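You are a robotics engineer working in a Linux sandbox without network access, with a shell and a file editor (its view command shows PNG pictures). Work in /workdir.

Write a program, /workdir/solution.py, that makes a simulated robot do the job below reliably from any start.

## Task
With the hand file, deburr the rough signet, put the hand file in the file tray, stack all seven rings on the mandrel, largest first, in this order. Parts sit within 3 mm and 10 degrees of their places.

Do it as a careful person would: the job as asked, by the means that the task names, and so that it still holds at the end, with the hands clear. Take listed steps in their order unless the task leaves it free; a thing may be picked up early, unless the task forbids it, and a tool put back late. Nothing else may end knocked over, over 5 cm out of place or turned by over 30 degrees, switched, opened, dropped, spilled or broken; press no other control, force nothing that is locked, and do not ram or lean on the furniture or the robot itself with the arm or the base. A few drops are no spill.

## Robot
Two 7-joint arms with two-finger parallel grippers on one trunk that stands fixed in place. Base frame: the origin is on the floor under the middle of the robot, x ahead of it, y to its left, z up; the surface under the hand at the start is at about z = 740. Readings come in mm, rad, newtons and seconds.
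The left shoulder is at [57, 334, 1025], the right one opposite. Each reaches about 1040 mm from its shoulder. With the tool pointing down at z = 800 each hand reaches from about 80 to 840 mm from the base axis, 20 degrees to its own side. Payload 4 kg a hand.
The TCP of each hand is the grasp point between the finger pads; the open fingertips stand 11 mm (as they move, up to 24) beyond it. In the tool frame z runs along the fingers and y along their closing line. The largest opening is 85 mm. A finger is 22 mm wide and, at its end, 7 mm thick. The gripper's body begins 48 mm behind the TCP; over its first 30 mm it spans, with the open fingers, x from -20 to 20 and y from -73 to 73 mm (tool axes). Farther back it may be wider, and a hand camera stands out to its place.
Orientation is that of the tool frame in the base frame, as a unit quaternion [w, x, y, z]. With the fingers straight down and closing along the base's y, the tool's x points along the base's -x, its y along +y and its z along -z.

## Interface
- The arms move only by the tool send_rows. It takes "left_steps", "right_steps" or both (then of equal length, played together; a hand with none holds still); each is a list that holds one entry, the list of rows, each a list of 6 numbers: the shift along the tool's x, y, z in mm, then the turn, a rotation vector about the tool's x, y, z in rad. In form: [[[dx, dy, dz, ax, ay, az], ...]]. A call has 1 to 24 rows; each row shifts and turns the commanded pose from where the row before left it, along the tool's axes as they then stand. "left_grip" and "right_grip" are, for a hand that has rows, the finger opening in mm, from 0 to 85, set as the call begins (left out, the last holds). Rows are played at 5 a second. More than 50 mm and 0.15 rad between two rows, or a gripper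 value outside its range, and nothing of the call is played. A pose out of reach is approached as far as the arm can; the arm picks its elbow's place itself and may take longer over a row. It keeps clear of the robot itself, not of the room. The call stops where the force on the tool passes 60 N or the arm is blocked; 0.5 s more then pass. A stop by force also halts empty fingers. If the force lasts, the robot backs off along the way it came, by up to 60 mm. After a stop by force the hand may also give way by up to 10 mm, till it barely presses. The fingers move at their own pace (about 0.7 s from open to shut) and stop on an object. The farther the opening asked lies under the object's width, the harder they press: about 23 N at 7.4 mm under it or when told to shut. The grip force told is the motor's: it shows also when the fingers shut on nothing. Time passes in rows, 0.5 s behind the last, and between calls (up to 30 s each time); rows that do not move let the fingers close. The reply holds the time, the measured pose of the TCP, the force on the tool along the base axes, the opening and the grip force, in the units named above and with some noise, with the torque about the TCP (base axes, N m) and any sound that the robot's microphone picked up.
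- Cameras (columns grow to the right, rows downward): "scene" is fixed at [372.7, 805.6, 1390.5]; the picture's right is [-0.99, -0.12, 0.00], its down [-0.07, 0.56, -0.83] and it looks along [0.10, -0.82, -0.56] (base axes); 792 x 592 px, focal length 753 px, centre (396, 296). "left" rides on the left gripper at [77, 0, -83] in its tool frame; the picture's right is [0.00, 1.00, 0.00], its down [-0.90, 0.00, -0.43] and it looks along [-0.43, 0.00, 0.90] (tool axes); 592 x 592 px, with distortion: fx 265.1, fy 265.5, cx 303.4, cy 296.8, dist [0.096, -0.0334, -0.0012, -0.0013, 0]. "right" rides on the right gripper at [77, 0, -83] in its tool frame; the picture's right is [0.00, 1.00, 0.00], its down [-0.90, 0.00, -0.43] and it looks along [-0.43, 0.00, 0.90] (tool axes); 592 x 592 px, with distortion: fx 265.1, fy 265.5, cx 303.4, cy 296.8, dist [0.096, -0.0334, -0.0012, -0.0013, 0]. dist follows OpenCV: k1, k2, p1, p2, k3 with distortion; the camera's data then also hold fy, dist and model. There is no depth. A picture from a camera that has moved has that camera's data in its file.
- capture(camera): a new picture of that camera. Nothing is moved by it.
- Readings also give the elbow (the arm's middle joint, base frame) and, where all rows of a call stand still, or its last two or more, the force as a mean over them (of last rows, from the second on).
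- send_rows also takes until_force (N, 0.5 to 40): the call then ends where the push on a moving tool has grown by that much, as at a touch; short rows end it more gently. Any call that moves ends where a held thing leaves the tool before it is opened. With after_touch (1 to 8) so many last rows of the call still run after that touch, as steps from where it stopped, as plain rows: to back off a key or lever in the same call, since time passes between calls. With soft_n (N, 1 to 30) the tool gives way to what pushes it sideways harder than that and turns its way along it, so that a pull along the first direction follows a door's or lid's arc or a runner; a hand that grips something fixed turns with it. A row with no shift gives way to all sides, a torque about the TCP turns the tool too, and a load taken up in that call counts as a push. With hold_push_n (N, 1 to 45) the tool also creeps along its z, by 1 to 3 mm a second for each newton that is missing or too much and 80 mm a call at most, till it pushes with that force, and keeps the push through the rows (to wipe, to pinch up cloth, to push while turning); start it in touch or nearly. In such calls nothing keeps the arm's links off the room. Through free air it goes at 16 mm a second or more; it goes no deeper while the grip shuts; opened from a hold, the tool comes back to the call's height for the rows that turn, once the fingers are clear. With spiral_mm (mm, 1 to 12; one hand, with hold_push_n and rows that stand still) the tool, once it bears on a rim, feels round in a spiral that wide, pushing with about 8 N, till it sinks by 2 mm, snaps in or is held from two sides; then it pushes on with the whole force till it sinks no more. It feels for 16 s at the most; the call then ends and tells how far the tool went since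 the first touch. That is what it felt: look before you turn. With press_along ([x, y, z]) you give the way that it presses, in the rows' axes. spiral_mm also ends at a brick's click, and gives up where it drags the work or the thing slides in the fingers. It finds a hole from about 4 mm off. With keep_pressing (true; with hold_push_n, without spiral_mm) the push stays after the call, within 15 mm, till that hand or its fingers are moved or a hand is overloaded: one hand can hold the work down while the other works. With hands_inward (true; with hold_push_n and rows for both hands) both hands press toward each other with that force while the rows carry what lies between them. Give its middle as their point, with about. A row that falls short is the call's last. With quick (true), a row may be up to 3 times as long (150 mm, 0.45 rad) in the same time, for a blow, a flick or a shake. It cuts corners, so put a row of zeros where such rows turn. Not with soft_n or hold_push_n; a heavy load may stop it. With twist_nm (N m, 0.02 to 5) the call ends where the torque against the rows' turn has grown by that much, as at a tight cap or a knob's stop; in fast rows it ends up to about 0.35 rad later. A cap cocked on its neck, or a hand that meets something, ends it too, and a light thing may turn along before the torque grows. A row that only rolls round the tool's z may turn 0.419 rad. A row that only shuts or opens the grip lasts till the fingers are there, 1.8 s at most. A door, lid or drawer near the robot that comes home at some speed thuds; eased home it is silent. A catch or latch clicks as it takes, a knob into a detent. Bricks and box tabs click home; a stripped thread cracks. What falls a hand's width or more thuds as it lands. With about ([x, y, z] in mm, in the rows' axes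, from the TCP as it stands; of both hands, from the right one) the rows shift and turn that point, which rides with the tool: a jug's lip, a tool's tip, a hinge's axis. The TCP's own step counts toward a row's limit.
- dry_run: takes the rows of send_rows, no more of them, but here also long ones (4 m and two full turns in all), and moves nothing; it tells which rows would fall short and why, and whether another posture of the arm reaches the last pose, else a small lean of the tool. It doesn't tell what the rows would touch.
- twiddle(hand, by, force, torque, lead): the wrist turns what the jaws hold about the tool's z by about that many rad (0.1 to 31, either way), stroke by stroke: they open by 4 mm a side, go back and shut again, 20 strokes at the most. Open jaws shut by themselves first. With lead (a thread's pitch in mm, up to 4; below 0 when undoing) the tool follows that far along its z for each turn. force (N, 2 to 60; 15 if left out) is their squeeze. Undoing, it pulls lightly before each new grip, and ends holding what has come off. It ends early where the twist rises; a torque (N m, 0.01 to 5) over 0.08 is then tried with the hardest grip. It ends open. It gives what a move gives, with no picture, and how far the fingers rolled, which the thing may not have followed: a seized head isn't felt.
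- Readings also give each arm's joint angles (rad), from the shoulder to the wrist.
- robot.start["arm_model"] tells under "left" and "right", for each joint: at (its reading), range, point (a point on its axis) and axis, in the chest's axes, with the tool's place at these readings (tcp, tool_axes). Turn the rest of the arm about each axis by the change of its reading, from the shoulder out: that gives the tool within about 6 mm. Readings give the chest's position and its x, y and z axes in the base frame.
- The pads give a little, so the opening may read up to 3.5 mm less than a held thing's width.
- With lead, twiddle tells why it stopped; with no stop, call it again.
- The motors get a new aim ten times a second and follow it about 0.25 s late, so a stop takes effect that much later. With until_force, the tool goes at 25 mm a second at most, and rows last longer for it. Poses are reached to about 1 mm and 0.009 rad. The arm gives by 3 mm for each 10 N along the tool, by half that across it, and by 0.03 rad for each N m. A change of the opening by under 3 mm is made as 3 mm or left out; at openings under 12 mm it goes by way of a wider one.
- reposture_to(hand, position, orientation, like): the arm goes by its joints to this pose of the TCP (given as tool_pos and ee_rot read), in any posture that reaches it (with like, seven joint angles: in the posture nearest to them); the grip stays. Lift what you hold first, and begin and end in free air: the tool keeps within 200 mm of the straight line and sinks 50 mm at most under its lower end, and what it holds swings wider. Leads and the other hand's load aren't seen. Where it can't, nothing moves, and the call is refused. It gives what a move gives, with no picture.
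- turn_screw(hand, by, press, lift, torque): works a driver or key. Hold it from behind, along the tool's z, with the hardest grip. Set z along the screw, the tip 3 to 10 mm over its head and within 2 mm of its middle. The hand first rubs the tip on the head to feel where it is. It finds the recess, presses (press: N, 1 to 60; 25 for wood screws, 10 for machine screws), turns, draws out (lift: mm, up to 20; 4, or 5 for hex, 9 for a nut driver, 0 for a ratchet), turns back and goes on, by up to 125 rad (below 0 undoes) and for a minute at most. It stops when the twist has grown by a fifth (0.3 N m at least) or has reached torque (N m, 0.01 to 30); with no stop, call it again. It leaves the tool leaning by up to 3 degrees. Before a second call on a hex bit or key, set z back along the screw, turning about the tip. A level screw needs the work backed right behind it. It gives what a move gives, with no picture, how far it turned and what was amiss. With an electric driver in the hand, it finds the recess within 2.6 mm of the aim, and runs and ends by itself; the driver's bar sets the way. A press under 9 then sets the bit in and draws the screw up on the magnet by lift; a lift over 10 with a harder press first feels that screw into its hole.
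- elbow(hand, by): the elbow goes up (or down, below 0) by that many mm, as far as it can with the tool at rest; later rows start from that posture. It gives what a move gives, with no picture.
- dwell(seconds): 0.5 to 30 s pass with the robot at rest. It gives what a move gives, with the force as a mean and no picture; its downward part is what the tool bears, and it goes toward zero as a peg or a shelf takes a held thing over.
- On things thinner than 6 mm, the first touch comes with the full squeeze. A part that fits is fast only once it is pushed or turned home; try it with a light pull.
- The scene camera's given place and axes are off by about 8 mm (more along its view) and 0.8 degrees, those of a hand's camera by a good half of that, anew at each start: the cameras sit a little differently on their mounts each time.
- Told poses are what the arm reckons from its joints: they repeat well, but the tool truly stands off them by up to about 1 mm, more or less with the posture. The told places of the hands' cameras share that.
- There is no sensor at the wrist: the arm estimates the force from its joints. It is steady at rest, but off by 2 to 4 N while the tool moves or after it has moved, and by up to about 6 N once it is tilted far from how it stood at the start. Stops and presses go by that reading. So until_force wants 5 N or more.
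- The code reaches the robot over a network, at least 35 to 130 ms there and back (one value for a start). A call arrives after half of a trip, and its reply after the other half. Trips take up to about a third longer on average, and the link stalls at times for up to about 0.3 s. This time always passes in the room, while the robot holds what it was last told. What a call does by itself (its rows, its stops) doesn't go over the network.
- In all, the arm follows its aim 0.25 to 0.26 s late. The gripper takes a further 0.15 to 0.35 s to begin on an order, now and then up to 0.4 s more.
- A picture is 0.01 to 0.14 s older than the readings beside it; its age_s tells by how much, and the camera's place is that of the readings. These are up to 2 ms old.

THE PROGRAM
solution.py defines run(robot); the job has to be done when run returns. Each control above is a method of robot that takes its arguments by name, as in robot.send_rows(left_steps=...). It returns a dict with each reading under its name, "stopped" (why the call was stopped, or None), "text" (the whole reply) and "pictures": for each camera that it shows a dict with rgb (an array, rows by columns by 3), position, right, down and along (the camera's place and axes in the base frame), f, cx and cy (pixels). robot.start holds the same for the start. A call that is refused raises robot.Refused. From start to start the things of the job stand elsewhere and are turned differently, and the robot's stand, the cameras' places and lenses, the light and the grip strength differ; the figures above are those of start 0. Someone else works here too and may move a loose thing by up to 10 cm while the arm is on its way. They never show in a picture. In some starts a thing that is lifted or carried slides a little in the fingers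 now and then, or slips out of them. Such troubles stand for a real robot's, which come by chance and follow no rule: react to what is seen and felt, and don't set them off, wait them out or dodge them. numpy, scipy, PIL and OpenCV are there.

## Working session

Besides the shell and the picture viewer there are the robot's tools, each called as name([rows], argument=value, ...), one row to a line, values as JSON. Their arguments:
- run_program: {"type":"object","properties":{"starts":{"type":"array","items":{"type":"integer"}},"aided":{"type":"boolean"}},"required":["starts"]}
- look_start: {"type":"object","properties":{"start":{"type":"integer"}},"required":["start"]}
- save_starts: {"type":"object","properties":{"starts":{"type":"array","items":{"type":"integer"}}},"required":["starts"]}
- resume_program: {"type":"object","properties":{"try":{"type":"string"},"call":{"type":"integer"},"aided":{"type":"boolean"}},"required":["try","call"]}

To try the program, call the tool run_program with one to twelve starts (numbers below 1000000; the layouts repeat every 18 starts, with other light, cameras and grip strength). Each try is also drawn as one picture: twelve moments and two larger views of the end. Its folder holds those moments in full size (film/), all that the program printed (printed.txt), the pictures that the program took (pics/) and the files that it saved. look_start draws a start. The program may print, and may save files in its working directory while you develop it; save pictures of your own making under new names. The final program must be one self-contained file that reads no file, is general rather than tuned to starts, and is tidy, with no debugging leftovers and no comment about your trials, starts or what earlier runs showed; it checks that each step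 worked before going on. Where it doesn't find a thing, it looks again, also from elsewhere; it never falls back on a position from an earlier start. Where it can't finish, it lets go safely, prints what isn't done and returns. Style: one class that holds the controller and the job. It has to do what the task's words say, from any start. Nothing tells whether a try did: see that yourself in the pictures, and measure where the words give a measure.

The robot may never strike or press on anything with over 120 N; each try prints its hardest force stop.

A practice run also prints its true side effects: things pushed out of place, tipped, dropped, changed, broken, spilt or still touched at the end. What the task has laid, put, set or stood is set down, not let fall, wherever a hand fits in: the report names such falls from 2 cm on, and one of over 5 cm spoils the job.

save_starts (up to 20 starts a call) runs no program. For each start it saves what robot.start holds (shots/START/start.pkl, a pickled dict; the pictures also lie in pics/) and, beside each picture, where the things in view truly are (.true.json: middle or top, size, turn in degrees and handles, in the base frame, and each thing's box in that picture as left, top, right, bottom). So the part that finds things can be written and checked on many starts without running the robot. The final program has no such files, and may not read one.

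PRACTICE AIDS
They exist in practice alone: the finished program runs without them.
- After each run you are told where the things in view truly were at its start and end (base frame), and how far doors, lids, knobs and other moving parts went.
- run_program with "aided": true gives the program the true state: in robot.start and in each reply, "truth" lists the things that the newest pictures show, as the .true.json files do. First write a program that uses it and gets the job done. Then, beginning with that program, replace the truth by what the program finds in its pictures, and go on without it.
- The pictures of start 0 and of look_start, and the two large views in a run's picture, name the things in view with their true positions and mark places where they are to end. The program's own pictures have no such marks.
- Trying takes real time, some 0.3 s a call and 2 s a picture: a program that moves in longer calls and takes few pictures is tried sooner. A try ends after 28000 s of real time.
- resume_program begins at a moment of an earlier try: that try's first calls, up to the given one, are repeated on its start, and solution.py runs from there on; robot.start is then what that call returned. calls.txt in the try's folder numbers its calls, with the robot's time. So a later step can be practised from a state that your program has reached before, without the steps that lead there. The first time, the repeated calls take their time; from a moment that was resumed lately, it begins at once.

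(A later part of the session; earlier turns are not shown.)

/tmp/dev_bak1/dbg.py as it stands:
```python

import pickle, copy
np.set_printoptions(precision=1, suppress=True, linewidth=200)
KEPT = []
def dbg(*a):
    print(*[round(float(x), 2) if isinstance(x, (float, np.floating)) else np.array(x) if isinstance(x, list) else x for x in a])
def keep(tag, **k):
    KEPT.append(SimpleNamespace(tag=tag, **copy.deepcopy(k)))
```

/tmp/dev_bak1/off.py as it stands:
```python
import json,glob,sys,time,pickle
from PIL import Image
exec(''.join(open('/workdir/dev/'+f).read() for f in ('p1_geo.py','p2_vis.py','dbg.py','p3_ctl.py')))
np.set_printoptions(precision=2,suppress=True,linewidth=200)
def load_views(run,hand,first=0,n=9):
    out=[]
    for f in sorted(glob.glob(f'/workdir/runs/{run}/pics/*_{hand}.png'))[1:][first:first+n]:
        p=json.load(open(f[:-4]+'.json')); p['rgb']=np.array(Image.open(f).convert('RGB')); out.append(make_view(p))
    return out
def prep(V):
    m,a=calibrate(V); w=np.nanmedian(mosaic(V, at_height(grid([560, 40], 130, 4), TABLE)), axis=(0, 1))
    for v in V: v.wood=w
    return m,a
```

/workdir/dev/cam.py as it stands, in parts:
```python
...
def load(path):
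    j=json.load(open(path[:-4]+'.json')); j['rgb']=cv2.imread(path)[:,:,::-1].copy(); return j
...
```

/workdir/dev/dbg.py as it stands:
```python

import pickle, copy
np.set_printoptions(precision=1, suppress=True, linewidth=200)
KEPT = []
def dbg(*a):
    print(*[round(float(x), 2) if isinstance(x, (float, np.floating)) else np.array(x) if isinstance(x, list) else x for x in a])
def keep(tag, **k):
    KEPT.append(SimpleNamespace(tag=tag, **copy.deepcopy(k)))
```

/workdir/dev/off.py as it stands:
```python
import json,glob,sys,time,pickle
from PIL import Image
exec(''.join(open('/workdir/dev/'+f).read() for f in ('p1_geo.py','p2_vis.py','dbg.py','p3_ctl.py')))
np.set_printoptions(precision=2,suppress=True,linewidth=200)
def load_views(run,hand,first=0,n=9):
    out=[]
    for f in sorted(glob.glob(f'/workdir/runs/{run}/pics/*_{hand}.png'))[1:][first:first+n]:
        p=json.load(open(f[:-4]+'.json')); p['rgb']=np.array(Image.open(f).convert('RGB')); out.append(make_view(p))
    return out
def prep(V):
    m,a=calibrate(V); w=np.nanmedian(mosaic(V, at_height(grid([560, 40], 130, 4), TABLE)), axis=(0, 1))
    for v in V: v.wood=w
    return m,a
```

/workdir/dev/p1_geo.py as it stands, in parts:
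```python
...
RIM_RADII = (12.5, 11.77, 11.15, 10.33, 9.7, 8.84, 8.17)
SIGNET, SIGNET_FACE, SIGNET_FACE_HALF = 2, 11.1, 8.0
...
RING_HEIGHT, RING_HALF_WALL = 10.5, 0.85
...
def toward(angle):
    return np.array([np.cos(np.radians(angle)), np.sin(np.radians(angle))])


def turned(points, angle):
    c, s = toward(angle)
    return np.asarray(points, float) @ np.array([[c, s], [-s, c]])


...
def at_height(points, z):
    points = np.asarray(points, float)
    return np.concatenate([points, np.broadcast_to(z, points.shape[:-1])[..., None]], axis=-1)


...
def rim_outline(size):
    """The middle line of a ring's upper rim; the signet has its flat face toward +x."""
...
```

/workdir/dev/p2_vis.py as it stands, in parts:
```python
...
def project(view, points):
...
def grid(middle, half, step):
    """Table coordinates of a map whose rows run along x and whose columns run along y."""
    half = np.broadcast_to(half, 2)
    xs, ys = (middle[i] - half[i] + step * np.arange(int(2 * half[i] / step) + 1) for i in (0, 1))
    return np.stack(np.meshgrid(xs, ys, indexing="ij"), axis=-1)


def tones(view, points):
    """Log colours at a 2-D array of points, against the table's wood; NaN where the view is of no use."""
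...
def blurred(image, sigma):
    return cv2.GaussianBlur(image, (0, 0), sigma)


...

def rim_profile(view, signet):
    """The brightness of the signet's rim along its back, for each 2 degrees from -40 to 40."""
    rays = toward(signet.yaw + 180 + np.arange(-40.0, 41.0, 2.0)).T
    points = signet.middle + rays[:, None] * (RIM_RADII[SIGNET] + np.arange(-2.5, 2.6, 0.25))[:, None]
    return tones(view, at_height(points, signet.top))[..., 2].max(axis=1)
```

run_program(starts=[17,4], aided=true)

```text
start 17: the program ran to its end; ended at 581 s after 357 calls; force stops 0; side effects: none; picture: runs/028_start17/film.png
truly, at the start (base frame, mm): hand file middle [585.0, -151.0, 748.0], turned -94.0 degrees; rough signet middle [609.0, 93.0, 745.0], turned -64.0 degrees; file tray top [430.0, -110.0, 744.0], turned -90.0 degrees; filigree ring middle [667.0, 93.0, 745.0], turned 18.0 degrees; filigree ring middle [426.0, 105.0, 745.0], turned -140.0 degrees; filigree ring middle [559.0, 50.0, 745.0], turned -102.0 degrees; plain band middle [670.0, -170.0, 745.0], turned 143.0 degrees; filigree ring middle [613.0, 21.0, 745.0], turned -144.0 degrees; filigree ring middle [698.0, -238.0, 745.0], turned 110.0 degrees; file tray middle [430.0, -110.0, 747.0], turned -90.0 degrees; brooch case middle [520.0, 215.0, 754.0], turned -84.0 degrees; tin middle [620.0, 215.0, 752.0], turned -90.0 degrees; teal box lid flap middle [560.0, 289.0, 741.0], turned to 0.0 degrees (shut 90.0, open 0.0)
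truly, at the end (base frame, mm): hand file middle [431.0, -108.0, 752.0], turned -90.0 degrees; rough signet middle [635.0, -90.0, 796.0], turned -89.0 degrees; file tray top [430.0, -110.0, 744.0], turned -90.0 degrees; filigree ring middle [635.0, -90.0, 782.0], turned -178.0 degrees; filigree ring middle [635.0, -90.0, 810.0], turned -122.0 degrees; plain band middle [635.0, -90.0, 824.0], turned 143.0 degrees; filigree ring middle [635.0, -90.0, 838.0], turned -130.0 degrees; filigree ring middle [635.0, -90.0, 852.0], turned 119.0 degrees; teal box right back ear middle [429.0, 499.0, 741.0], turned to 0.0 degrees (shut 90.0, open 0.0); teal box right lid wing middle [441.0, 387.0, 741.0], turned to 0.0 degrees (shut 90.0, open 0.0); teal box right side middle [429.0, 607.0, 741.0], turned to 0.0 degrees (shut 90.0, open 0.0); teal box back wall middle [560.0, 496.0, 741.0], turned to -0.0 degrees (shut 90.0, open 0.0); casket lid middle [575.0, -475.0, 756.0], turned -2.0 degrees; teal box lid middle [560.0, 390.0, 741.0], turned to 0.0 degrees (shut 90.0, open 0.0); velvet liner middle [570.0, -588.0, 754.0], turned 1.0 degrees; teal box middle [560.0, 607.0, 741.0], turned 180.0 degrees
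truly, parts that move: teal box lid flap turns from 90 (shut) to 0 (open) degrees: 0 at the start, 0 to 0 on the way, 0 at the end; teal box right back ear turns from 90 (shut) to 0 (open) degrees: 0 at the start, 0 to 0 on the way, 0 at the end; teal box right lid wing turns from 90 (shut) to 0 (open) degrees: 0 at the start, 0 to 0 on the way, 0 at the end; teal box right side turns from 90 (shut) to 0 (open) degrees: 0 at the start, 0 to 0 on the way, 0 at the end; teal box back wall turns from 90 (shut) to 0 (open) degrees: -0 at the start, -0 to -0 on the way, -0 at the end; teal box lid turns from 90 (shut) to 0 (open) degrees: 0 at the start, 0 to 0 on the way, 0 at the end; teal box left lid wing turns from 90 (shut) to 0 (open) degrees: 0 at the start, 0 to 0 on the way, 0 at the end
...........................................................................................................................................................................................................................................................................................................................................................................................................................................................................................................................................................................................................................................................................................................................................................................................................................................................................................................................................................................................................................................................................................................................................................................................................................................................................................................................................................................................................................................................................................................................................................................................................................................................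........................................................................................................................................................................................................................................................................................................................................................................................................................................................................................................................................................................................................................................................................................................................................................................................................................................................................................................................................

start 4: the program ran to its end; ended at 439 s after 288 calls; force stops 0; side effects: none; picture: runs/028_start4/film.png
truly, at the start (base frame, mm): hand file middle [484.0, -176.0, 748.0], turned -7.0 degrees; rough signet middle [458.0, 32.0, 745.0], turned 52.0 degrees; file tray top [376.0, 34.0, 744.0], turned 94.0 degrees; filigree ring middle [611.0, 195.0, 745.0], turned -19.0 degrees; filigree ring middle [566.0, 35.0, 745.0], turned -155.0 degrees; filigree ring middle [653.0, 18.0, 745.0], turned 36.0 degrees; plain band middle [616.0, -127.0, 745.0], turned 4.0 degrees; filigree ring middle [684.0, 94.0, 745.0], turned -90.0 degrees; filigree ring middle [623.0, 83.0, 745.0], turned -53.0 degrees; brooch case middle [470.0, 265.0, 754.0], turned -84.0 degrees; tin middle [570.0, 265.0, 752.0], turned -90.0 degrees; teal box lid flap middle [510.0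, 339.0, 741.0], turned to 0.0 degrees (shut 90.0, open 0.0); teal box lid middle [510.0, 440.0, 741.0], turned to 0.0 degrees (shut 90.0, open 0.0); file tray middle [376.0, 34.0, 747.0], turned 94.0 degrees; teal box right lid wing middle [391.0, 437.0, 741.0], turned to 0.0 degrees (shut 90.0, open 0.0); teal box left lid wing middle [630.0, 437.0, 741.0], turned to 0.0 degrees (shut 90.0, open 0.0)
truly, at the end (base frame, mm): hand file middle [375.0, 34.0, 752.0], turned 94.0 degrees; rough signet middle [585.0, -41.0, 796.0], turned -94.0 degrees; filigree ring middle [585.0, -40.0, 782.0], turned -151.0 degrees; filigree ring middle [585.0, -40.0, 810.0], turned 30.0 degrees; plain band middle [585.0, -40.0, 824.0], turned 7.0 degrees; filigree ring middle [585.0, -40.0, 838.0], turned -104.0 degrees; filigree ring middle [585.0, -40.0, 852.0], turned -58.0 degrees; teal box right lid wing middle [391.0, 437.0, 741.0], turned to 0.0 degrees (shut 90.0, open 0.0); teal box right back ear middle [380.0, 549.0, 741.0], turned to 0.0 degrees (shut 90.0, open 0.0); teal box lid middle [510.0, 440.0, 741.0], turned to 0.0 degrees (shut 90.0, open 0.0); casket lid middle [525.0, -425.0, 756.0], turned -2.0 degrees; velvet liner middle [520.0, -538.0, 754.0], turned 1.0 degrees; teal box back wall middle [510.0, 546.0, 741.0], turned to -0.0 degrees (shut 90.0, open 0.0); teal box lid flap middle [510.0, 339.0, 741.0], turned to 0.0 degrees (shut 90.0, open 0.0); teal box right side middle [379.0, 657.0, 741.0], turned to 0.0 degrees (shut 90.0, open 0.0); teal box middle [510.0, 657.0, 741.0], turned 180.0 degrees
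truly, parts that move: teal box lid flap turns from 90 (shut) to 0 (open) degrees: 0 at the start, 0 to 0 on the way, 0 at the end; teal box lid turns from 90 (shut) to 0 (open) degrees: 0 at the start, 0 to 0 on the way, 0 at the end; teal box right lid wing turns from 90 (shut) to 0 (open) degrees: 0 at the start, 0 to 0 on the way, 0 at the end; teal box left lid wing turns from 90 (shut) to 0 (open) degrees: 0 at the start, 0 to 0 on the way, 0 at the end; teal box right back ear turns from 90 (shut) to 0 (open) degrees: 0 at the start, 0 to 0 on the way, 0 at the end; teal box back wall turns from 90 (shut) to 0 (open) degrees: -0 at the start, -0 to -0 on the way, -0 at the end; teal box right side turns from 90 (shut) to 0 (open) degrees: 0 at the start, 0 to 0 on the way, 0 at the end; teal box left back ear turns from 90 (shut) to 0 (open) degrees: 0 at the start, 0 to 0 on the way, 0 at the end
.........................................................................................................................................................................................................................................................................................................................................................................................................................................................................................................................................................................................................................................................................................................................................................................................................................................................................................................................................................................................................................................................................................................................................................................................................................................................................................................................................................................................................................................................................................................................................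..........................................................................................................................................................................................................................................................................................................................................................................................................................................................................................................................................................................................................................................................................................................................................................................................................................................................................................................................................................................................................................................................
```

```bash
cd /workdir; grep -v '^\.\.\.' runs/028_start17/printed.txt;  grep -v '^\.\.\.' runs/028_start4/printed.txt | grep -v -e seen -e '^--' | head -50
```

```text
-- call 0 t 0.0
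cal left [-2.3 -3.  -3.5  0.2  1.  -0.6] 845 [634.7 -90.2] [5.3 5.1 4.8]
cal right [5.6 4.9 4.6 0.5 1.2 1.3] 684 [635.9 -89.9] [5.3 5.2 4.9]
rings 0:0.97@667,93 1:0.99@427,105 2:0.95@609,94 3:0.98@560,50 4:0.97@670,-170 5:0.99@613,22 6:0.98@698,-238
map [-101.    1.] [774.3   0.2] [ 430.3 -109.9   90. ] [ 585.7 -151.2  -93.7] [[622. 217.]
 [521. 215.]]
-- call 47 t 61.8
move 2 left [ 606.7   93.   767.6 -152.8   12. ] to [ 534.3 -112. ] 0.0
 seen [-0. -0. -0. -0. -0. -0. -0.] [-4.9  2. ] 158.87 [ 0.3  1.  -0.2  1.  -0.   1.3  2.3]
Setback: a ring is no longer as it was seen.
-- call 51 t 83.7
rings 0:0.98@667,93 1:0.99@427,105 2:0.94@639,173 3:0.98@560,50 4:0.97@670,-170 5:0.99@613,21 6:0.97@698,-238
map [-101.    1.] [774.2   0.2] [ 430.3 -109.9   89.9] [ 585.7 -151.4  -93.8] [[622. 217.]
 [523. 215.]]
-- call 98 t 145.3
move 2 left [639.2 173.3 765.8 -61.4   0. ] to [ 534.3 -112. ] 90.0
 seen [-0.1  0.1  0.7  0.2 -0.  -0.  -0. ] [ 0.3 -0.3] -0.98 [ 0.4  0.9  0.3  1.2 -0.2  1.   1. ]
 grip 23.2 -0.3 31.9 [-0.1  0.2  0.8 -0.1 -0.1]
 set True [ 0.3 -0.6  0.  -0.  -0. ] [-0.1 -0.4  1.5] 23.2
-- call 111 t 175.7
 file 1.0 [-0.2  0.1] 0.04 [-0.4  0.9 -0.9  1.5  0.5  0.8  0.9]
 grip 12.0 0.0 31.6 [ 0.1 -0.1 -0.4 -0.   0. ]
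 set True [-0.2 -0.6 -1.6  0.1  0. ] [-2.3 -2.3  0.8] 12.0
-- call 126 t 203.8
filing [ 594.4 -198.8  765.8   86.2    0. ] -42.0 180 0.0
 file 1.0 [1.8 0.5] 0.3 [-0.2  0.9 -0.8  1.4  0.7  1.1  0.8]
 grip 17.2 0.2 31.9 [-0.1  0.4 -0.4 -0.3  0.1]
 seen [-0.   0.4  0.8  0.1  0.1  0.1  0.1] [-0.1 -0.1] 4.64 [ 0.4  1.   0.1  1.7 -1.6  0.9  2.5]
 grip 23.2 -0.3 32.1 [-0.1  0.8 -0.6 -0.1  0. ]
 bout 10.65 [-2.2 -1.8 -0.4]
  pressed [ 0.4  0.7 -0.6 -0.  -0.2] [-4.9 -0.9 11.1]
  stroked None [ 0.6  1.7 -4.2  0.1  0.1] [-0.9  0.9  7.3] 17.2 23.2
  eased [ 0.8  1.2 -4.3  0.2  0. ] [-1.3  1.5  5.9]
  regrip 17.2 [-1.7 -1.3  0.3]
 bout 11.05 [-2.2 -0.5  0. ]
  pressed [ 1.  -0.2 -0.4 -0.1  0. ] [-5.4 -2.  11.8]
  stroked None [ 0.7  2.9 -3.9  0.3 -0.3] [-3.7  1.  10.9] 17.2 23.2
  eased [ 0.4  1.9 -4.1  0.1 -0.2] [-3.9 -0.6 11.1]
  regrip 17.2 [-3.1 -1.   0.8]
 bout 10.75 [-4.3 -2.1 -0.3]
  pressed [ 0.4  0.5 -0.2  0.  -0.1] [-5.8 -1.9 11. ]
  stroked None [ 0.8  2.7 -3.8 -0.3  0.2] [-5.2  3.7  9.1] 17.2 22.8
  eased [ 0.6  2.  -3.9 -0.3  0.1] [-3.7  4.5  9. ]
  regrip 17.2 [-2.3 -0.2  2.1]
 bout 11.25 [-1.7  0.2  0.2]
  pressed [ 0.5 -0.1 -0.4  0.2  0.3] [-4.7 -3.  10.1]
  stroked None [ 1.   3.6 -4.5  0.1 -0.4] [-0.5  3.4 11.3] 17.2 22.8
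  eased [ 0.8  2.2 -4.7  0.2 -0.3] [-1.5  2.2 11.7]
  regrip 17.2 [-2.7 -1.4 -0.8]
 bout 11.75 [-2.8 -1.2  0.7]
  pressed [ 0.1 -0.3 -0.1 -0.  -0.2] [-4.5  0.  12.5]
  stroked None [ 1.7  2.8 -4.7 -0.1  0.2] [-1.9  3.7 11.4] 17.2 22.8
  eased [ 1.4  1.6 -4.9  0.1  0.2] [-3.2  1.7 10.1]
  regrip 17.6 [-2.1 -0.5  1.1]
-- call 206 t 326.9
stow right [430.4 -65.9 769.8  89.9   0. ]
 set True [ 0.4 -0.5  0.9  0.4  0.2] [-3.7 -1.3 -0.1] 17.2
 stowed (array([2.8, 1. ]), np.float64(-179.8547719358442))
-- call 216 t 344.1
 file 0.86 [2.  0.3] -0.06 [ 0.2  0.7 -0.6  1.8  0.5  0.8  0.6]
 grip 17.6 0.6 31.7 [ 0.1  0.4  0.2 -0.  -0.2]
stow right [430.2 -66.1 769.8  89.9   0. ]
 set True [ 0.3 -0.   0.2  0.1 -0.2] [-2.1 -1.5  0.9] 17.2
 stowed (array([-1.6,  0.8]), np.float64(-179.9540792890853))
-- call 232 t 364.8
stack 0 left [663.5  99.6 767.9 -60.   33. ] -60.0
 seen [ 1.   0.4  0.1 -0.1 -0.1 -0.1 -0. ] [-0.1 -0.2] 0.0 [ 0.3  0.9  0.2  1.6 -1.1  0.7  1.8]
 grip 26.4 -0.3 31.8 [ 0.1 -0.5 -0.  -0.  -0.1]
 inhand 26.4 0.49 [0.2 0.3] 0.0 base 0.48 [-0.1 -0.6] [ 0.7  0.8  0.4  1.4 -0.9  0.7  1.2]
 seat True -0.1 [-0.7  0.3] [ 0.2 -1.   1.5] 26.4
-- call 247 t 393.5
stack 1 right [428.   98.2 767.9 100.   33. ] 60.0
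 seen [1.  0.8 0.  0.  0.1 0.1] [ 0.3 -0.3] 0.0 [ 0.1  0.9 -0.8  1.7  0.2  0.4  1. ]
 grip 25.6 0.36 31.6 [-0.3 -0.   0.3 -0.1  0.2]
 inhand 25.6 0.48 [ 0.8 -1. ] 0.0 base 0.48 [-0.1 -0.4] [-0.2  0.8 -0.7  1.6  0.   0.5  0.8]
 seat True 5.9 [0.4 0.4] [-4.5 -2.9  0.1] 25.6
 seat True 6.0 [-0.2  0.1] [-3.6 -2.7  1.2] 25.6
 seat True 5.6 [0.2 0. ] [-4.1 -4.3  2.2] 25.6
 seat True 5.5 [0. 0.] [-4.6 -4.4  2. ] 25.6
 seat True 5.5 [0. 0.] [-4.7 -4.3  2.1] 25.6
 seat True 5.4 [0.1 0. ] [-4.7 -4.3  2.2] 25.6
-- call 267 t 431.1
 felt 11.5 20.4 25.24
 seat True 0.28 [ 0.3 -0.2] [-3.6 -2.   0.8] 25.6
-- call 280 t 451.5
stack 2 right [ 533.6 -104.8  781.9  -85.3   33. ] 90.0
 seen [ 1.   0.2  0.  -0.  -0. ] [ 0.1 -0.7] -5.58 [ 1.1  1.2  1.   1.2 -0.4  1.3 -1.8]
 grip 23.2 -0.3 31.8 [ 0.2  0.4  0.2 -0.1 -0.1]
 inhand 23.2 0.68 [ 0.8 -1.4] -85.82 base 0.56 [ 0.2 -0.3] [-0.3  1.  -1.   1.3  0.2  1.   1.2]
 seat True 1.2 [-0.9  0.2] [-6.3 -1.1  0.3] 23.2
-- call 295 t 481.3
stack 3 right [558.6  43.  767.9  80.   33. ] 60.0
 seen [1.  0.9 0.  0. ] [-0.1  0.1] 0.0 [-0.   1.  -0.7  1.6  0.3  0.4  0.8]
 grip 22.0 -0.36 31.5 [ 0.1 -0.2 -0.6 -0.3  0.1]
 inhand 22.0 0.46 [ 0.2 -0.6] 0.0 base 0.56 [-0.2 -0.2] [-0.3  0.8 -0.7  1.6  0.2  0.5  0.7]
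 seat True 0.8 [-0.6  0. ] [-2.9 -2.1  1.8] 22.0
-- call 309 t 503.3
stack 4 right [ 666.4 -176.1  767.9   60.    33. ] 60.0
 seen [ 1.   0.6 -0. ] [ 0.4 -0.4] 0.0 [-0.4  1.  -0.7  1.6  0.2  0.4  0.9]
 grip 20.4 -0.7 32.1 [ 0.   0.1 -0.1 -0.3  0.1]
 inhand 20.4 0.37 [ 0.3 -1.4] 0.0 base 0.58 [-0.  -0.2] [-0.3  0.8 -0.7  1.6  0.1  0.5  0.7]
 seat True 0.6 [-0.3  1.1] [-5.3 -1.2  3.1] 20.4
-- call 323 t 523.6
stack 5 left [610.8  28.4 767.9 -70.   33. ] -60.0
 seen [1.  0.9] [-0.1  0. ] 0.0 [ 0.4  0.8  0.1  1.6 -1.1  0.6  1.9]
 grip 19.2 -0.18 31.6 [ 0.7 -0.6  0.3  0.1  0.1]
 inhand 19.2 0.08 [-0.8 -1.2] -0.0 base 0.58 [-0.3  0.6] [ 0.7  0.8  0.4  1.4 -0.9  0.7  1.2]
 seat True 0.3 [ 0.6 -0.3] [-0.3 -0.5  1.8] 19.2
-- call 338 t 548.9
stack 6 right [ 693.3 -243.4  767.9   50.    33. ] 60.0
 seen [1.] [ 0.5 -0.7] 0.0 [-0.5  1.  -0.7  1.5  0.1  0.4  0.9]
 grip 18.0 -0.04 31.5 [ 0.4  0.3 -0.  -0.  -0. ]
 inhand 18.0 0.34 [-0.1 -0.3] -0.0 base 0.58 [-0.2 -0.2] [-0.2  0.8 -0.7  1.6  0.1  0.5  0.7]
 seat True 0.6 [-0.3  0.8] [-4.6  0.   1.2] 18.0
The job is done.
cal left [ 0.3  0.5  6.3  0.1 -0.7 -0.9] 619 [586.5 -41. ] [5.  4.8 4.5]
cal right [ 1.4 -2.1 -4.8 -0.5  1.1 -0.3] 803 [583.6 -39.9] [5.1 4.9 4.5]
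rings 0:0.98@611,195 1:0.99@566,35 2:0.98@458,31 3:0.96@652,17 4:0.98@616,-127 5:0.98@684,94 6:0.98@623,83
map [-101.    1.] [735.5  -0.1] [375.9  33.4  94. ] [ 485.4 -177.    -7. ] [[471. 266.]
 [569. 268.]]
move 2 right [459.1  32.7 767.6  52.8  12. ] to [484.  -62.5] 90.0
 grip 23.7 0.2 31.5 [ 0.5  0.5  0.6  0.1 -0.2]
 set True [ 0.4  0.5  0.2 -0.  -0.2] [-1.5 -1.1  2. ] 23.7
filing [ 440.5 -171.5  767.6   -7.    12. ] -42.0 0 12.0
 file 0.91 [-1.8  0.1] 0.01 [ 0.8  0.5  0.4  2.1 -0.2  0.4 -0.4]
 grip 17.0 0.0 31.9 [ 0.3 -0.4 -0.9  0.   0.3]
 grip 23.3 -0.2 31.5 [ 0.8  0.1 -0.6 -0.3 -0.3]
 bout 12.55 [-3.2  0.5  1.5]
  pressed [-0.1  0.  -1.1 -0.1  0.6] [-4.8  0.2 11.5]
  stroked None [ 1.   3.4 -7.5 -0.2  0.1] [-3.1  5.  13.3] 17.0 23.3
  eased [ 0.7  2.5 -7.4 -0.1 -0.2] [-1.7  3.8 11.2]
  regrip 17.0 [-2.4 -1.   1.1]
 bout 11.55 [-3.1 -1.1  0.5]
  pressed [ 0.5  0.2 -0.9 -0.   0.1] [-5.7 -2.9 13.1]
  stroked None [ 0.8  2.8 -7.4 -0.   0.3] [-3.2  5.3 11.1] 17.0 23.3
  eased [ 0.8  2.2 -7.5 -0.1  0.1] [-2.6  4.4  9.5]
  regrip 17.0 [-1.3 -0.2  1.1]
 bout 13.75 [-1.5 -0.6  2.7]
  pressed [ 0.3 -0.2  0.2  0.1 -0. ] [-4.8 -2.  13.2]
  stroked None [ 1.1  5.  -7.4 -0.1  0.6] [-3.2  5.9 14.9] 17.0 23.3
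  eased [ 0.7  3.6 -7.2 -0.   0.3] [-3.4  5.6 12.8]
  regrip 17.0 [-2.1 -0.6  1.6]
 bout 12.95 [-3.4 -1.   1.9]
  pressed [ 0.6  0.3 -0.1  0.4  0.2] [-6.  -2.4 11.9]
  stroked None [ 1.1  3.4 -7.2 -0.1  0.6] [-1.3  5.2 12.8] 17.0 23.3
  eased [ 0.8  2.4 -7.5 -0.1  0.3] [-1.3  5.7 13.1]
  regrip 17.0 [-1.1 -0.5  0.2]
 bout 12.05 [-2.  0.  1.]
  pressed [ 0.9 -0.7 -0.5 -0.   0.2] [-4.4 -1.2 11.3]
  stroked None [ 0.4  4.2 -7.2  0.   0.3] [-2.6  3.7 14.5] 17.0 23.3
  eased [ 0.4  2.7 -7.5 -0.   0.1] [-1.6  3.2 12.1]
  regrip 17.0 [-2.1 -0.7 -0.2]
stow right [379.  -11.8 771.6  94.   12. ]
 set True [ 1.  -0.2  0.9 -0.4 -0.2] [-0.9  0.3  1.1] 17.0
 stowed (array([9. , 0.3]), np.float64(0.06726697358732281))
 file 0.78 [-0.8 -0.5] 0.1 [ 0.5  0.7 -0.5  1.8  0.4  0.8  0.5]
 grip 17.0 0.0 32.2 [-0.   0.2 -0.5 -0.  -0.2]
stow right [378.6  -6.9 769.8  94.    0. ]
 set True [-0.2  0.5 -0.7 -0.1 -0.2] [-0.8  0.  -0.9] 17.0
 stowed (array([1.9, 1.4]), np.float64(-0.34018505738308136))
 file 0.78 [-1.5 -0.6] 0.39 [ 0.5  0.7 -0.5  1.8  0.4  0.8  0.5]
 grip 17.0 0.0 31.4 [-0.2  0.5  0.8 -0.1  0.1]
stow right [378.6  -6.8 769.8  94.    0. ]
 set True [ 0.9  0.2  0.9 -0.   0.2] [ 0.4 -0.9  0.5] 17.0
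 stowed (array([1. , 0.3]), np.float64(0.18623140202231525))
```

```bash
cd /workdir; cat > dev/burrs.py <<'E'
exec(open('/workdir/dev/off.py').read())
rows=[]
for run in sys.argv[1:]:
    K=[k for k in pickle.load(open(f'/workdir/runs/{run}/kept.pkl','rb')) if k.tag=='burr']; ims=[]
    for k in K[:8]:
        s=k.signet; P=s.middle+turned(grid([-10,0],[4.5,8],0.075),s.yaw); uv=project(k.view,at_height(P,s.top)).astype(np.float32)
        im=cv2.remap(k.view.rgb,uv[...,0],uv[...,1],cv2.INTER_CUBIC)[:120,::-1][:,:212].copy(); cv2.putText(im,f'{run[4:]} {k.bout}',(2,115),0,0.4,(0,255,0),1); ims.append(im)
    rows.append(np.hstack(ims+[np.zeros_like(ims[0])]*(8-len(ims))))
cv2.imwrite('/tmp/a.png',np.vstack(rows)[...,::-1])
E
python dev/burrs.py 027_start4 028_start4 028_start17
```

```text
(no output)
```

View /tmp/a.png

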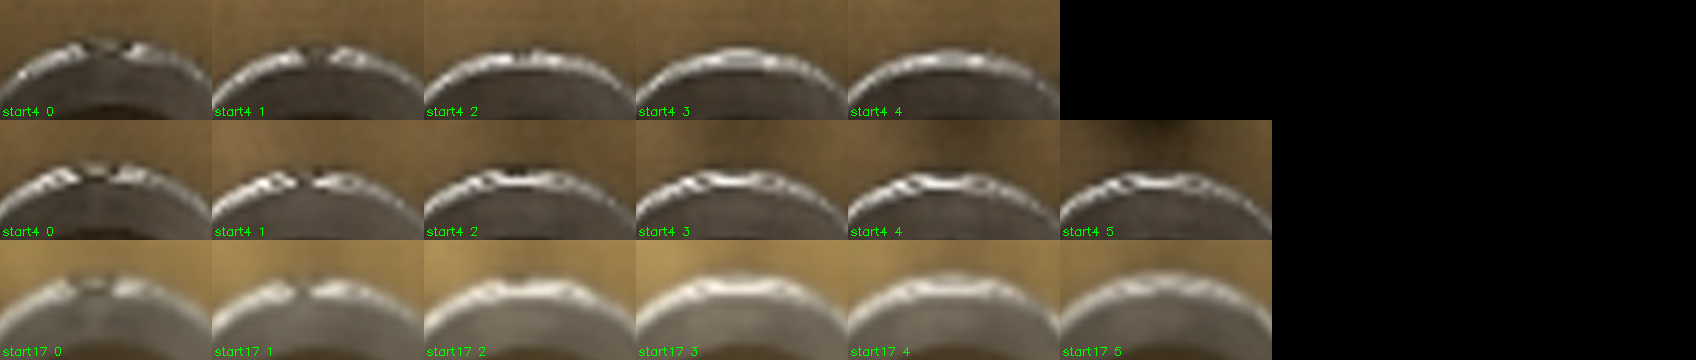

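```bash
cd /workdir; cat > dev/hands.py <<'E'
exec(open('/workdir/dev/off.py').read())
rows=[]
for run in sys.argv[1:]:
    K=[k for k in pickle.load(open(f'/workdir/runs/{run}/kept.pkl','rb')) if k.tag=='hand']; ims=[]
    for k in K[:8]:
        P=k.centre[:2]+turned(grid([0,0],17,0.15),k.heading+180); uv=project(k.view,at_height(P,k.centre[2]+RING_HEIGHT)).astype(np.float32)
        im=cv2.remap(k.view.rgb,uv[...,0],uv[...,1],cv2.INTER_CUBIC).copy(); c=im.shape[0]//2
        for a in range(0,360,30): cv2.circle(im,tuple(int(v) for v in c+RIM_RADII[k.size]*toward(a)/0.15),1,(255,0,0),-1)
        cv2.putText(im,f'{run[4:]} {k.size}',(2,12),0,0.4,(0,255,0),1); ims.append(im)
    rows.append(np.hstack(ims+[np.zeros_like(ims[0])]*(8-len(ims))))
cv2.imwrite('/tmp/a.png',np.vstack(rows)[...,::-1])
E
python dev/hands.py 028_start4 028_start17;  grep -v '^\.\.\.' runs/028_start4/printed.txt | grep -e seat -e stack -e inhand -e Set
```

```text
stack 0 left [607.1 201.1 767.9 -60.   33. ] -75.0
 inhand 27.4 0.36 [-0.   0.3] 0.0 base 0.56 [ 0.6 -0.4] [ 0.3  0.7 -0.1  1.5 -0.6  0.7  1.4]
 seat True 0.2 [0. 0.] [1.  0.4 2.5] 27.4
stack 1 left [564.6  42.  767.9 -80.   33. ] -75.0
 inhand 25.2 0.38 [-0.2 -0.3] 0.0 base 0.5 [ 0.9 -0.4] [ 0.3  0.7 -0.1  1.5 -0.6  0.7  1.4]
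 seat True 0.7 [ 0.  -0.3] [0.1 0.8 2.7] 25.2
stack 2 right [483.7 -52.6 781.9 -83.7  33. ] 90.0
 inhand 23.3 0.6 [-2.2  0.7] -95.56 base 0.5 [0.1 0.2] [-0.4  1.2 -1.5  1.4  0.9  1.   0.6]
 seat True 1.0 [0.3 1.2] [0.2 2.3 3.3] 23.3
stack 3 left [650.   24.1 767.9 -70.   33. ] -75.0
 inhand 22.6 0.14 [-0.3 -0.7] -0.0 base 0.38 [ 1.  -0.8] [ 0.3  0.7 -0.1  1.5 -0.6  0.7  1.4]
 seat True 0.6 [-0.1  0.4] [-0.4 -0.5  3.3] 22.6
stack 4 right [ 613.4 -134.   767.9   70.    33. ] 75.0
 inhand 20.7 0.54 [0.5 1. ] 0.0 base 0.6 [ 0.  -0.5] [-0.4  1.  -1.2  1.6  0.8  0.7  0.4]
 seat True 0.7 [ 1.1 -0.5] [-2.3 -0.1  2.2] 20.7
stack 5 left [680.6 100.3 767.9 -60.   33. ] -75.0
 inhand 19.6 0.05 [-0.6 -1.1] 0.0 base 0.44 [ 0.6 -0.4] [ 0.3  0.7 -0.1  1.5 -0.6  0.7  1.3]
 seat True 0.9 [-0.3  0.1] [-1.5 -1.3  3.9] 19.6
stack 6 left [620.   89.4 767.9 -70.   33. ] -75.0
 inhand 18.1 0.16 [-0.9 -1.8] 0.0 base 0.54 [0.5 0.8] [ 0.3  0.7 -0.1  1.5 -0.6  0.7  1.3]
 seat True 1.0 [-0.1 -0.4] [0.9 0.9 4.6] 18.1
```

View /tmp/a.png

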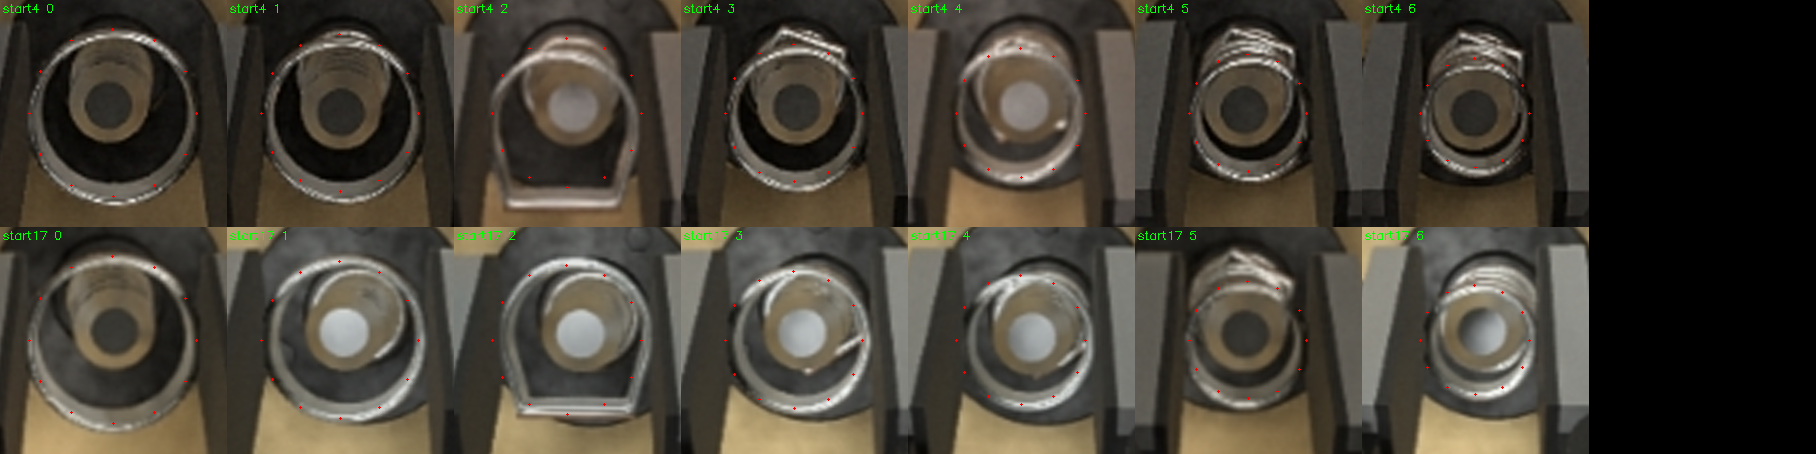

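```bash
cd /workdir; cat >> dev/p2_vis.py <<'E'


def fit_held_ring(view, size, middle, top, yaw):
    """The middle of a ring between the fingers, by the outer edge of its bright rim, and how clearly it shows."""
    step, reach = 0.2, 5.0
    points = grid(middle, reach + 17.0, step)
    image = blurred(np.nan_to_num(tones(view, at_height(points, top))[..., 2]), 1.0)
    line, normals = (turned(part, yaw) for part in rim_outline(size))
    places = grid(middle, reach, step).reshape(-1, 2)
    cells = (places[:, None] + line - points[0, 0]) / step
    inner, rim, outer = (map_coordinates(image, np.moveaxis(cells + out * normals / step, -1, 0), order=1)
                         for out in (-1.4, 0.0, 1.4))
    score = (np.tanh((rim - outer) / 0.5) + 0.5 * np.tanh((rim - inner) / 0.5)).mean(axis=1) / 1.5
    return places[score.argmax()], score.max()
E
cat > dev/hands.py <<'E'
exec(open('/workdir/dev/off.py').read())
rows=[]
for run in sys.argv[1:]:
    K=[k for k in pickle.load(open(f'/workdir/runs/{run}/kept.pkl','rb')) if k.tag=='hand']; ims=[]
    for k in K[:8]:
        P=k.centre[:2]+turned(grid([0,0],17,0.15),k.heading+180); uv=project(k.view,at_height(P,k.centre[2]+RING_HEIGHT)).astype(np.float32)
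        im=cv2.remap(k.view.rgb,uv[...,0],uv[...,1],cv2.INTER_CUBIC).copy(); c=im.shape[0]//2
        m,sc=fit_held_ring(k.view,k.size,k.centre[:2],k.centre[2]+RING_HEIGHT,-90.)
        for p in turned(m+turned(rim_outline(k.size)[0][::3],-90)-k.centre[:2],-k.heading-180): cv2.circle(im,(int(c+p[1]/0.15),int(c+p[0]/0.15)),1,(255,0,0),-1)
        d=turned(m-k.centre[:2],-k.heading)
        cv2.putText(im,f'{run[4:]} {k.size} {sc:.2f} {d[0]:.1f} {d[1]:.1f}',(2,12),0,0.4,(0,255,0),1); ims.append(im)
    rows.append(np.hstack(ims+[np.zeros_like(ims[0])]*(8-len(ims))))
cv2.imwrite('/tmp/a.png',np.vstack(rows)[...,::-1])
E
python dev/hands.py 028_start4 028_start17 027_start4 025_start0
```

```text
Traceback (most recent call last):
  File "/workdir/dev/hands.py", line 12, in <module>
    rows.append(np.hstack(ims+[np.zeros_like(ims[0])]*(8-len(ims))))
                                             ~~~^^^
IndexError: list index out of range
```

View /tmp/a.png

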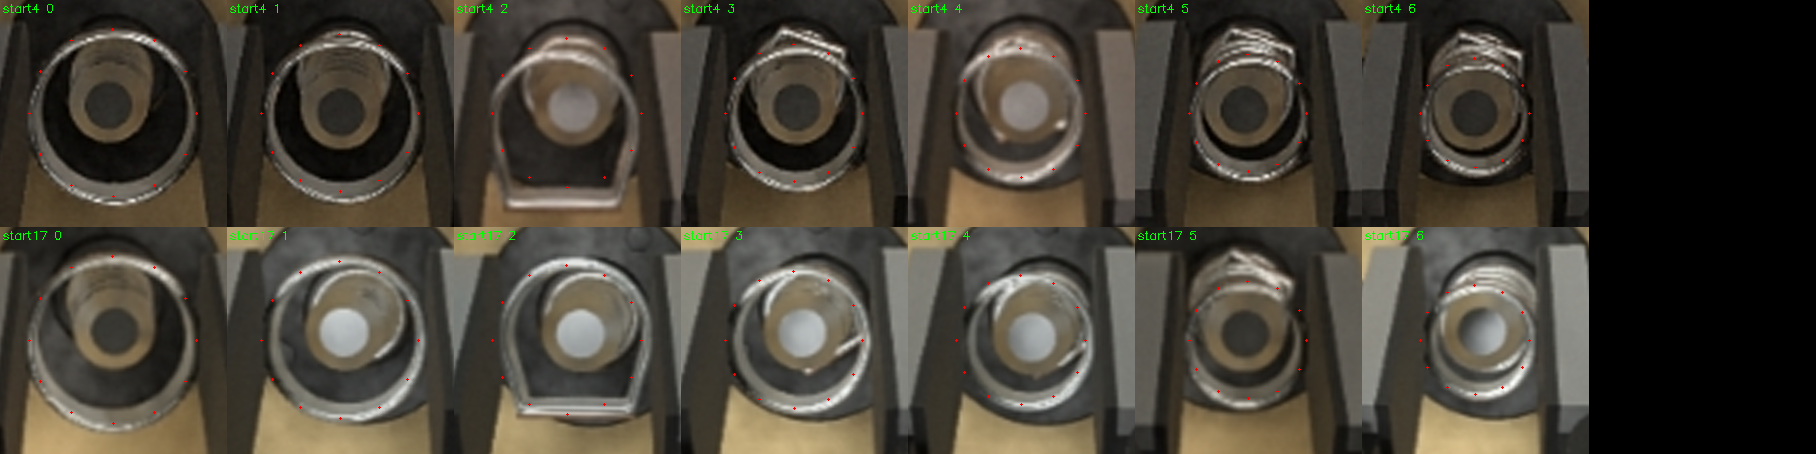

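```bash
cd /workdir; python dev/hands.py 028_start4 028_start17 027_start4
```

```text
(no output)
```

View /tmp/a.png

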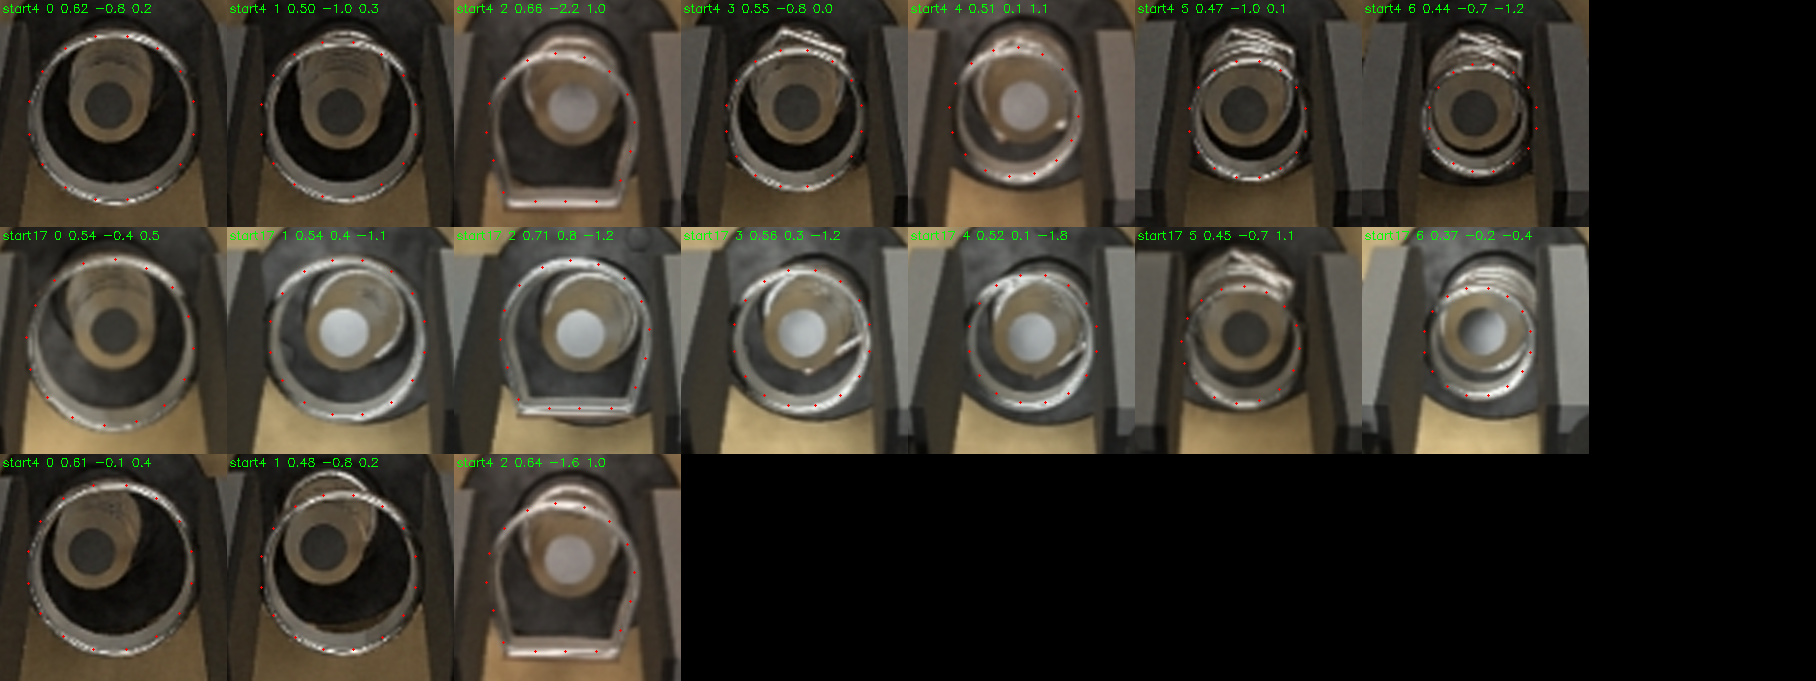

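```bash
cd /workdir; python - <<'E'
p='dev/p2_vis.py'; s=open(p).read()
a=s.index("def rim_profile"); b=s.index("def fit_held_ring")
s=s[:a]+s[b:]+'''

def burr_mark(view, signet):
    """How much the burr darkens the signet's bright rim at its back, against the rim on either side."""
    angles = np.arange(-26.0, 27.0, 2.0)
    radii = RIM_RADII[SIGNET] + np.arange(-2.0, 2.1, 0.25)
    points = signet.middle + toward(signet.yaw + 180 + angles).T[:, None] * radii[:, None]
    rim = np.sort(tones(view, at_height(points, signet.top))[..., 2], axis=1)[:, -5:].mean(axis=1)
    middle = np.convolve(rim[np.abs(angles) < 11], np.ones(3) / 3, "valid")
    return (np.median(rim[angles < -11]) + np.median(rim[angles > 11])) / 2 - middle.min()
'''
open(p,'w').write(s)
p='dev/burrs.py'; s=open(p).read()
s=s.replace("        s=k.signet;","        s=k.signet; m,sc=fit_held_ring(k.view,2,s.middle,s.top,s.yaw); d=turned(m-s.middle,-s.yaw); s.middle=m; mark=burr_mark(k.view,s)\n        s=k.signet;").replace("f'{run[4:]} {k.bout}'","f'{run[9:]} {k.bout} m{mark:.2f} s{sc:.2f} {d[0]:.1f} {d[1]:.1f}'")
open(p,'w').write(s)
E
python dev/burrs.py 027_start4 028_start4 028_start17
```

```text
(no output)
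```

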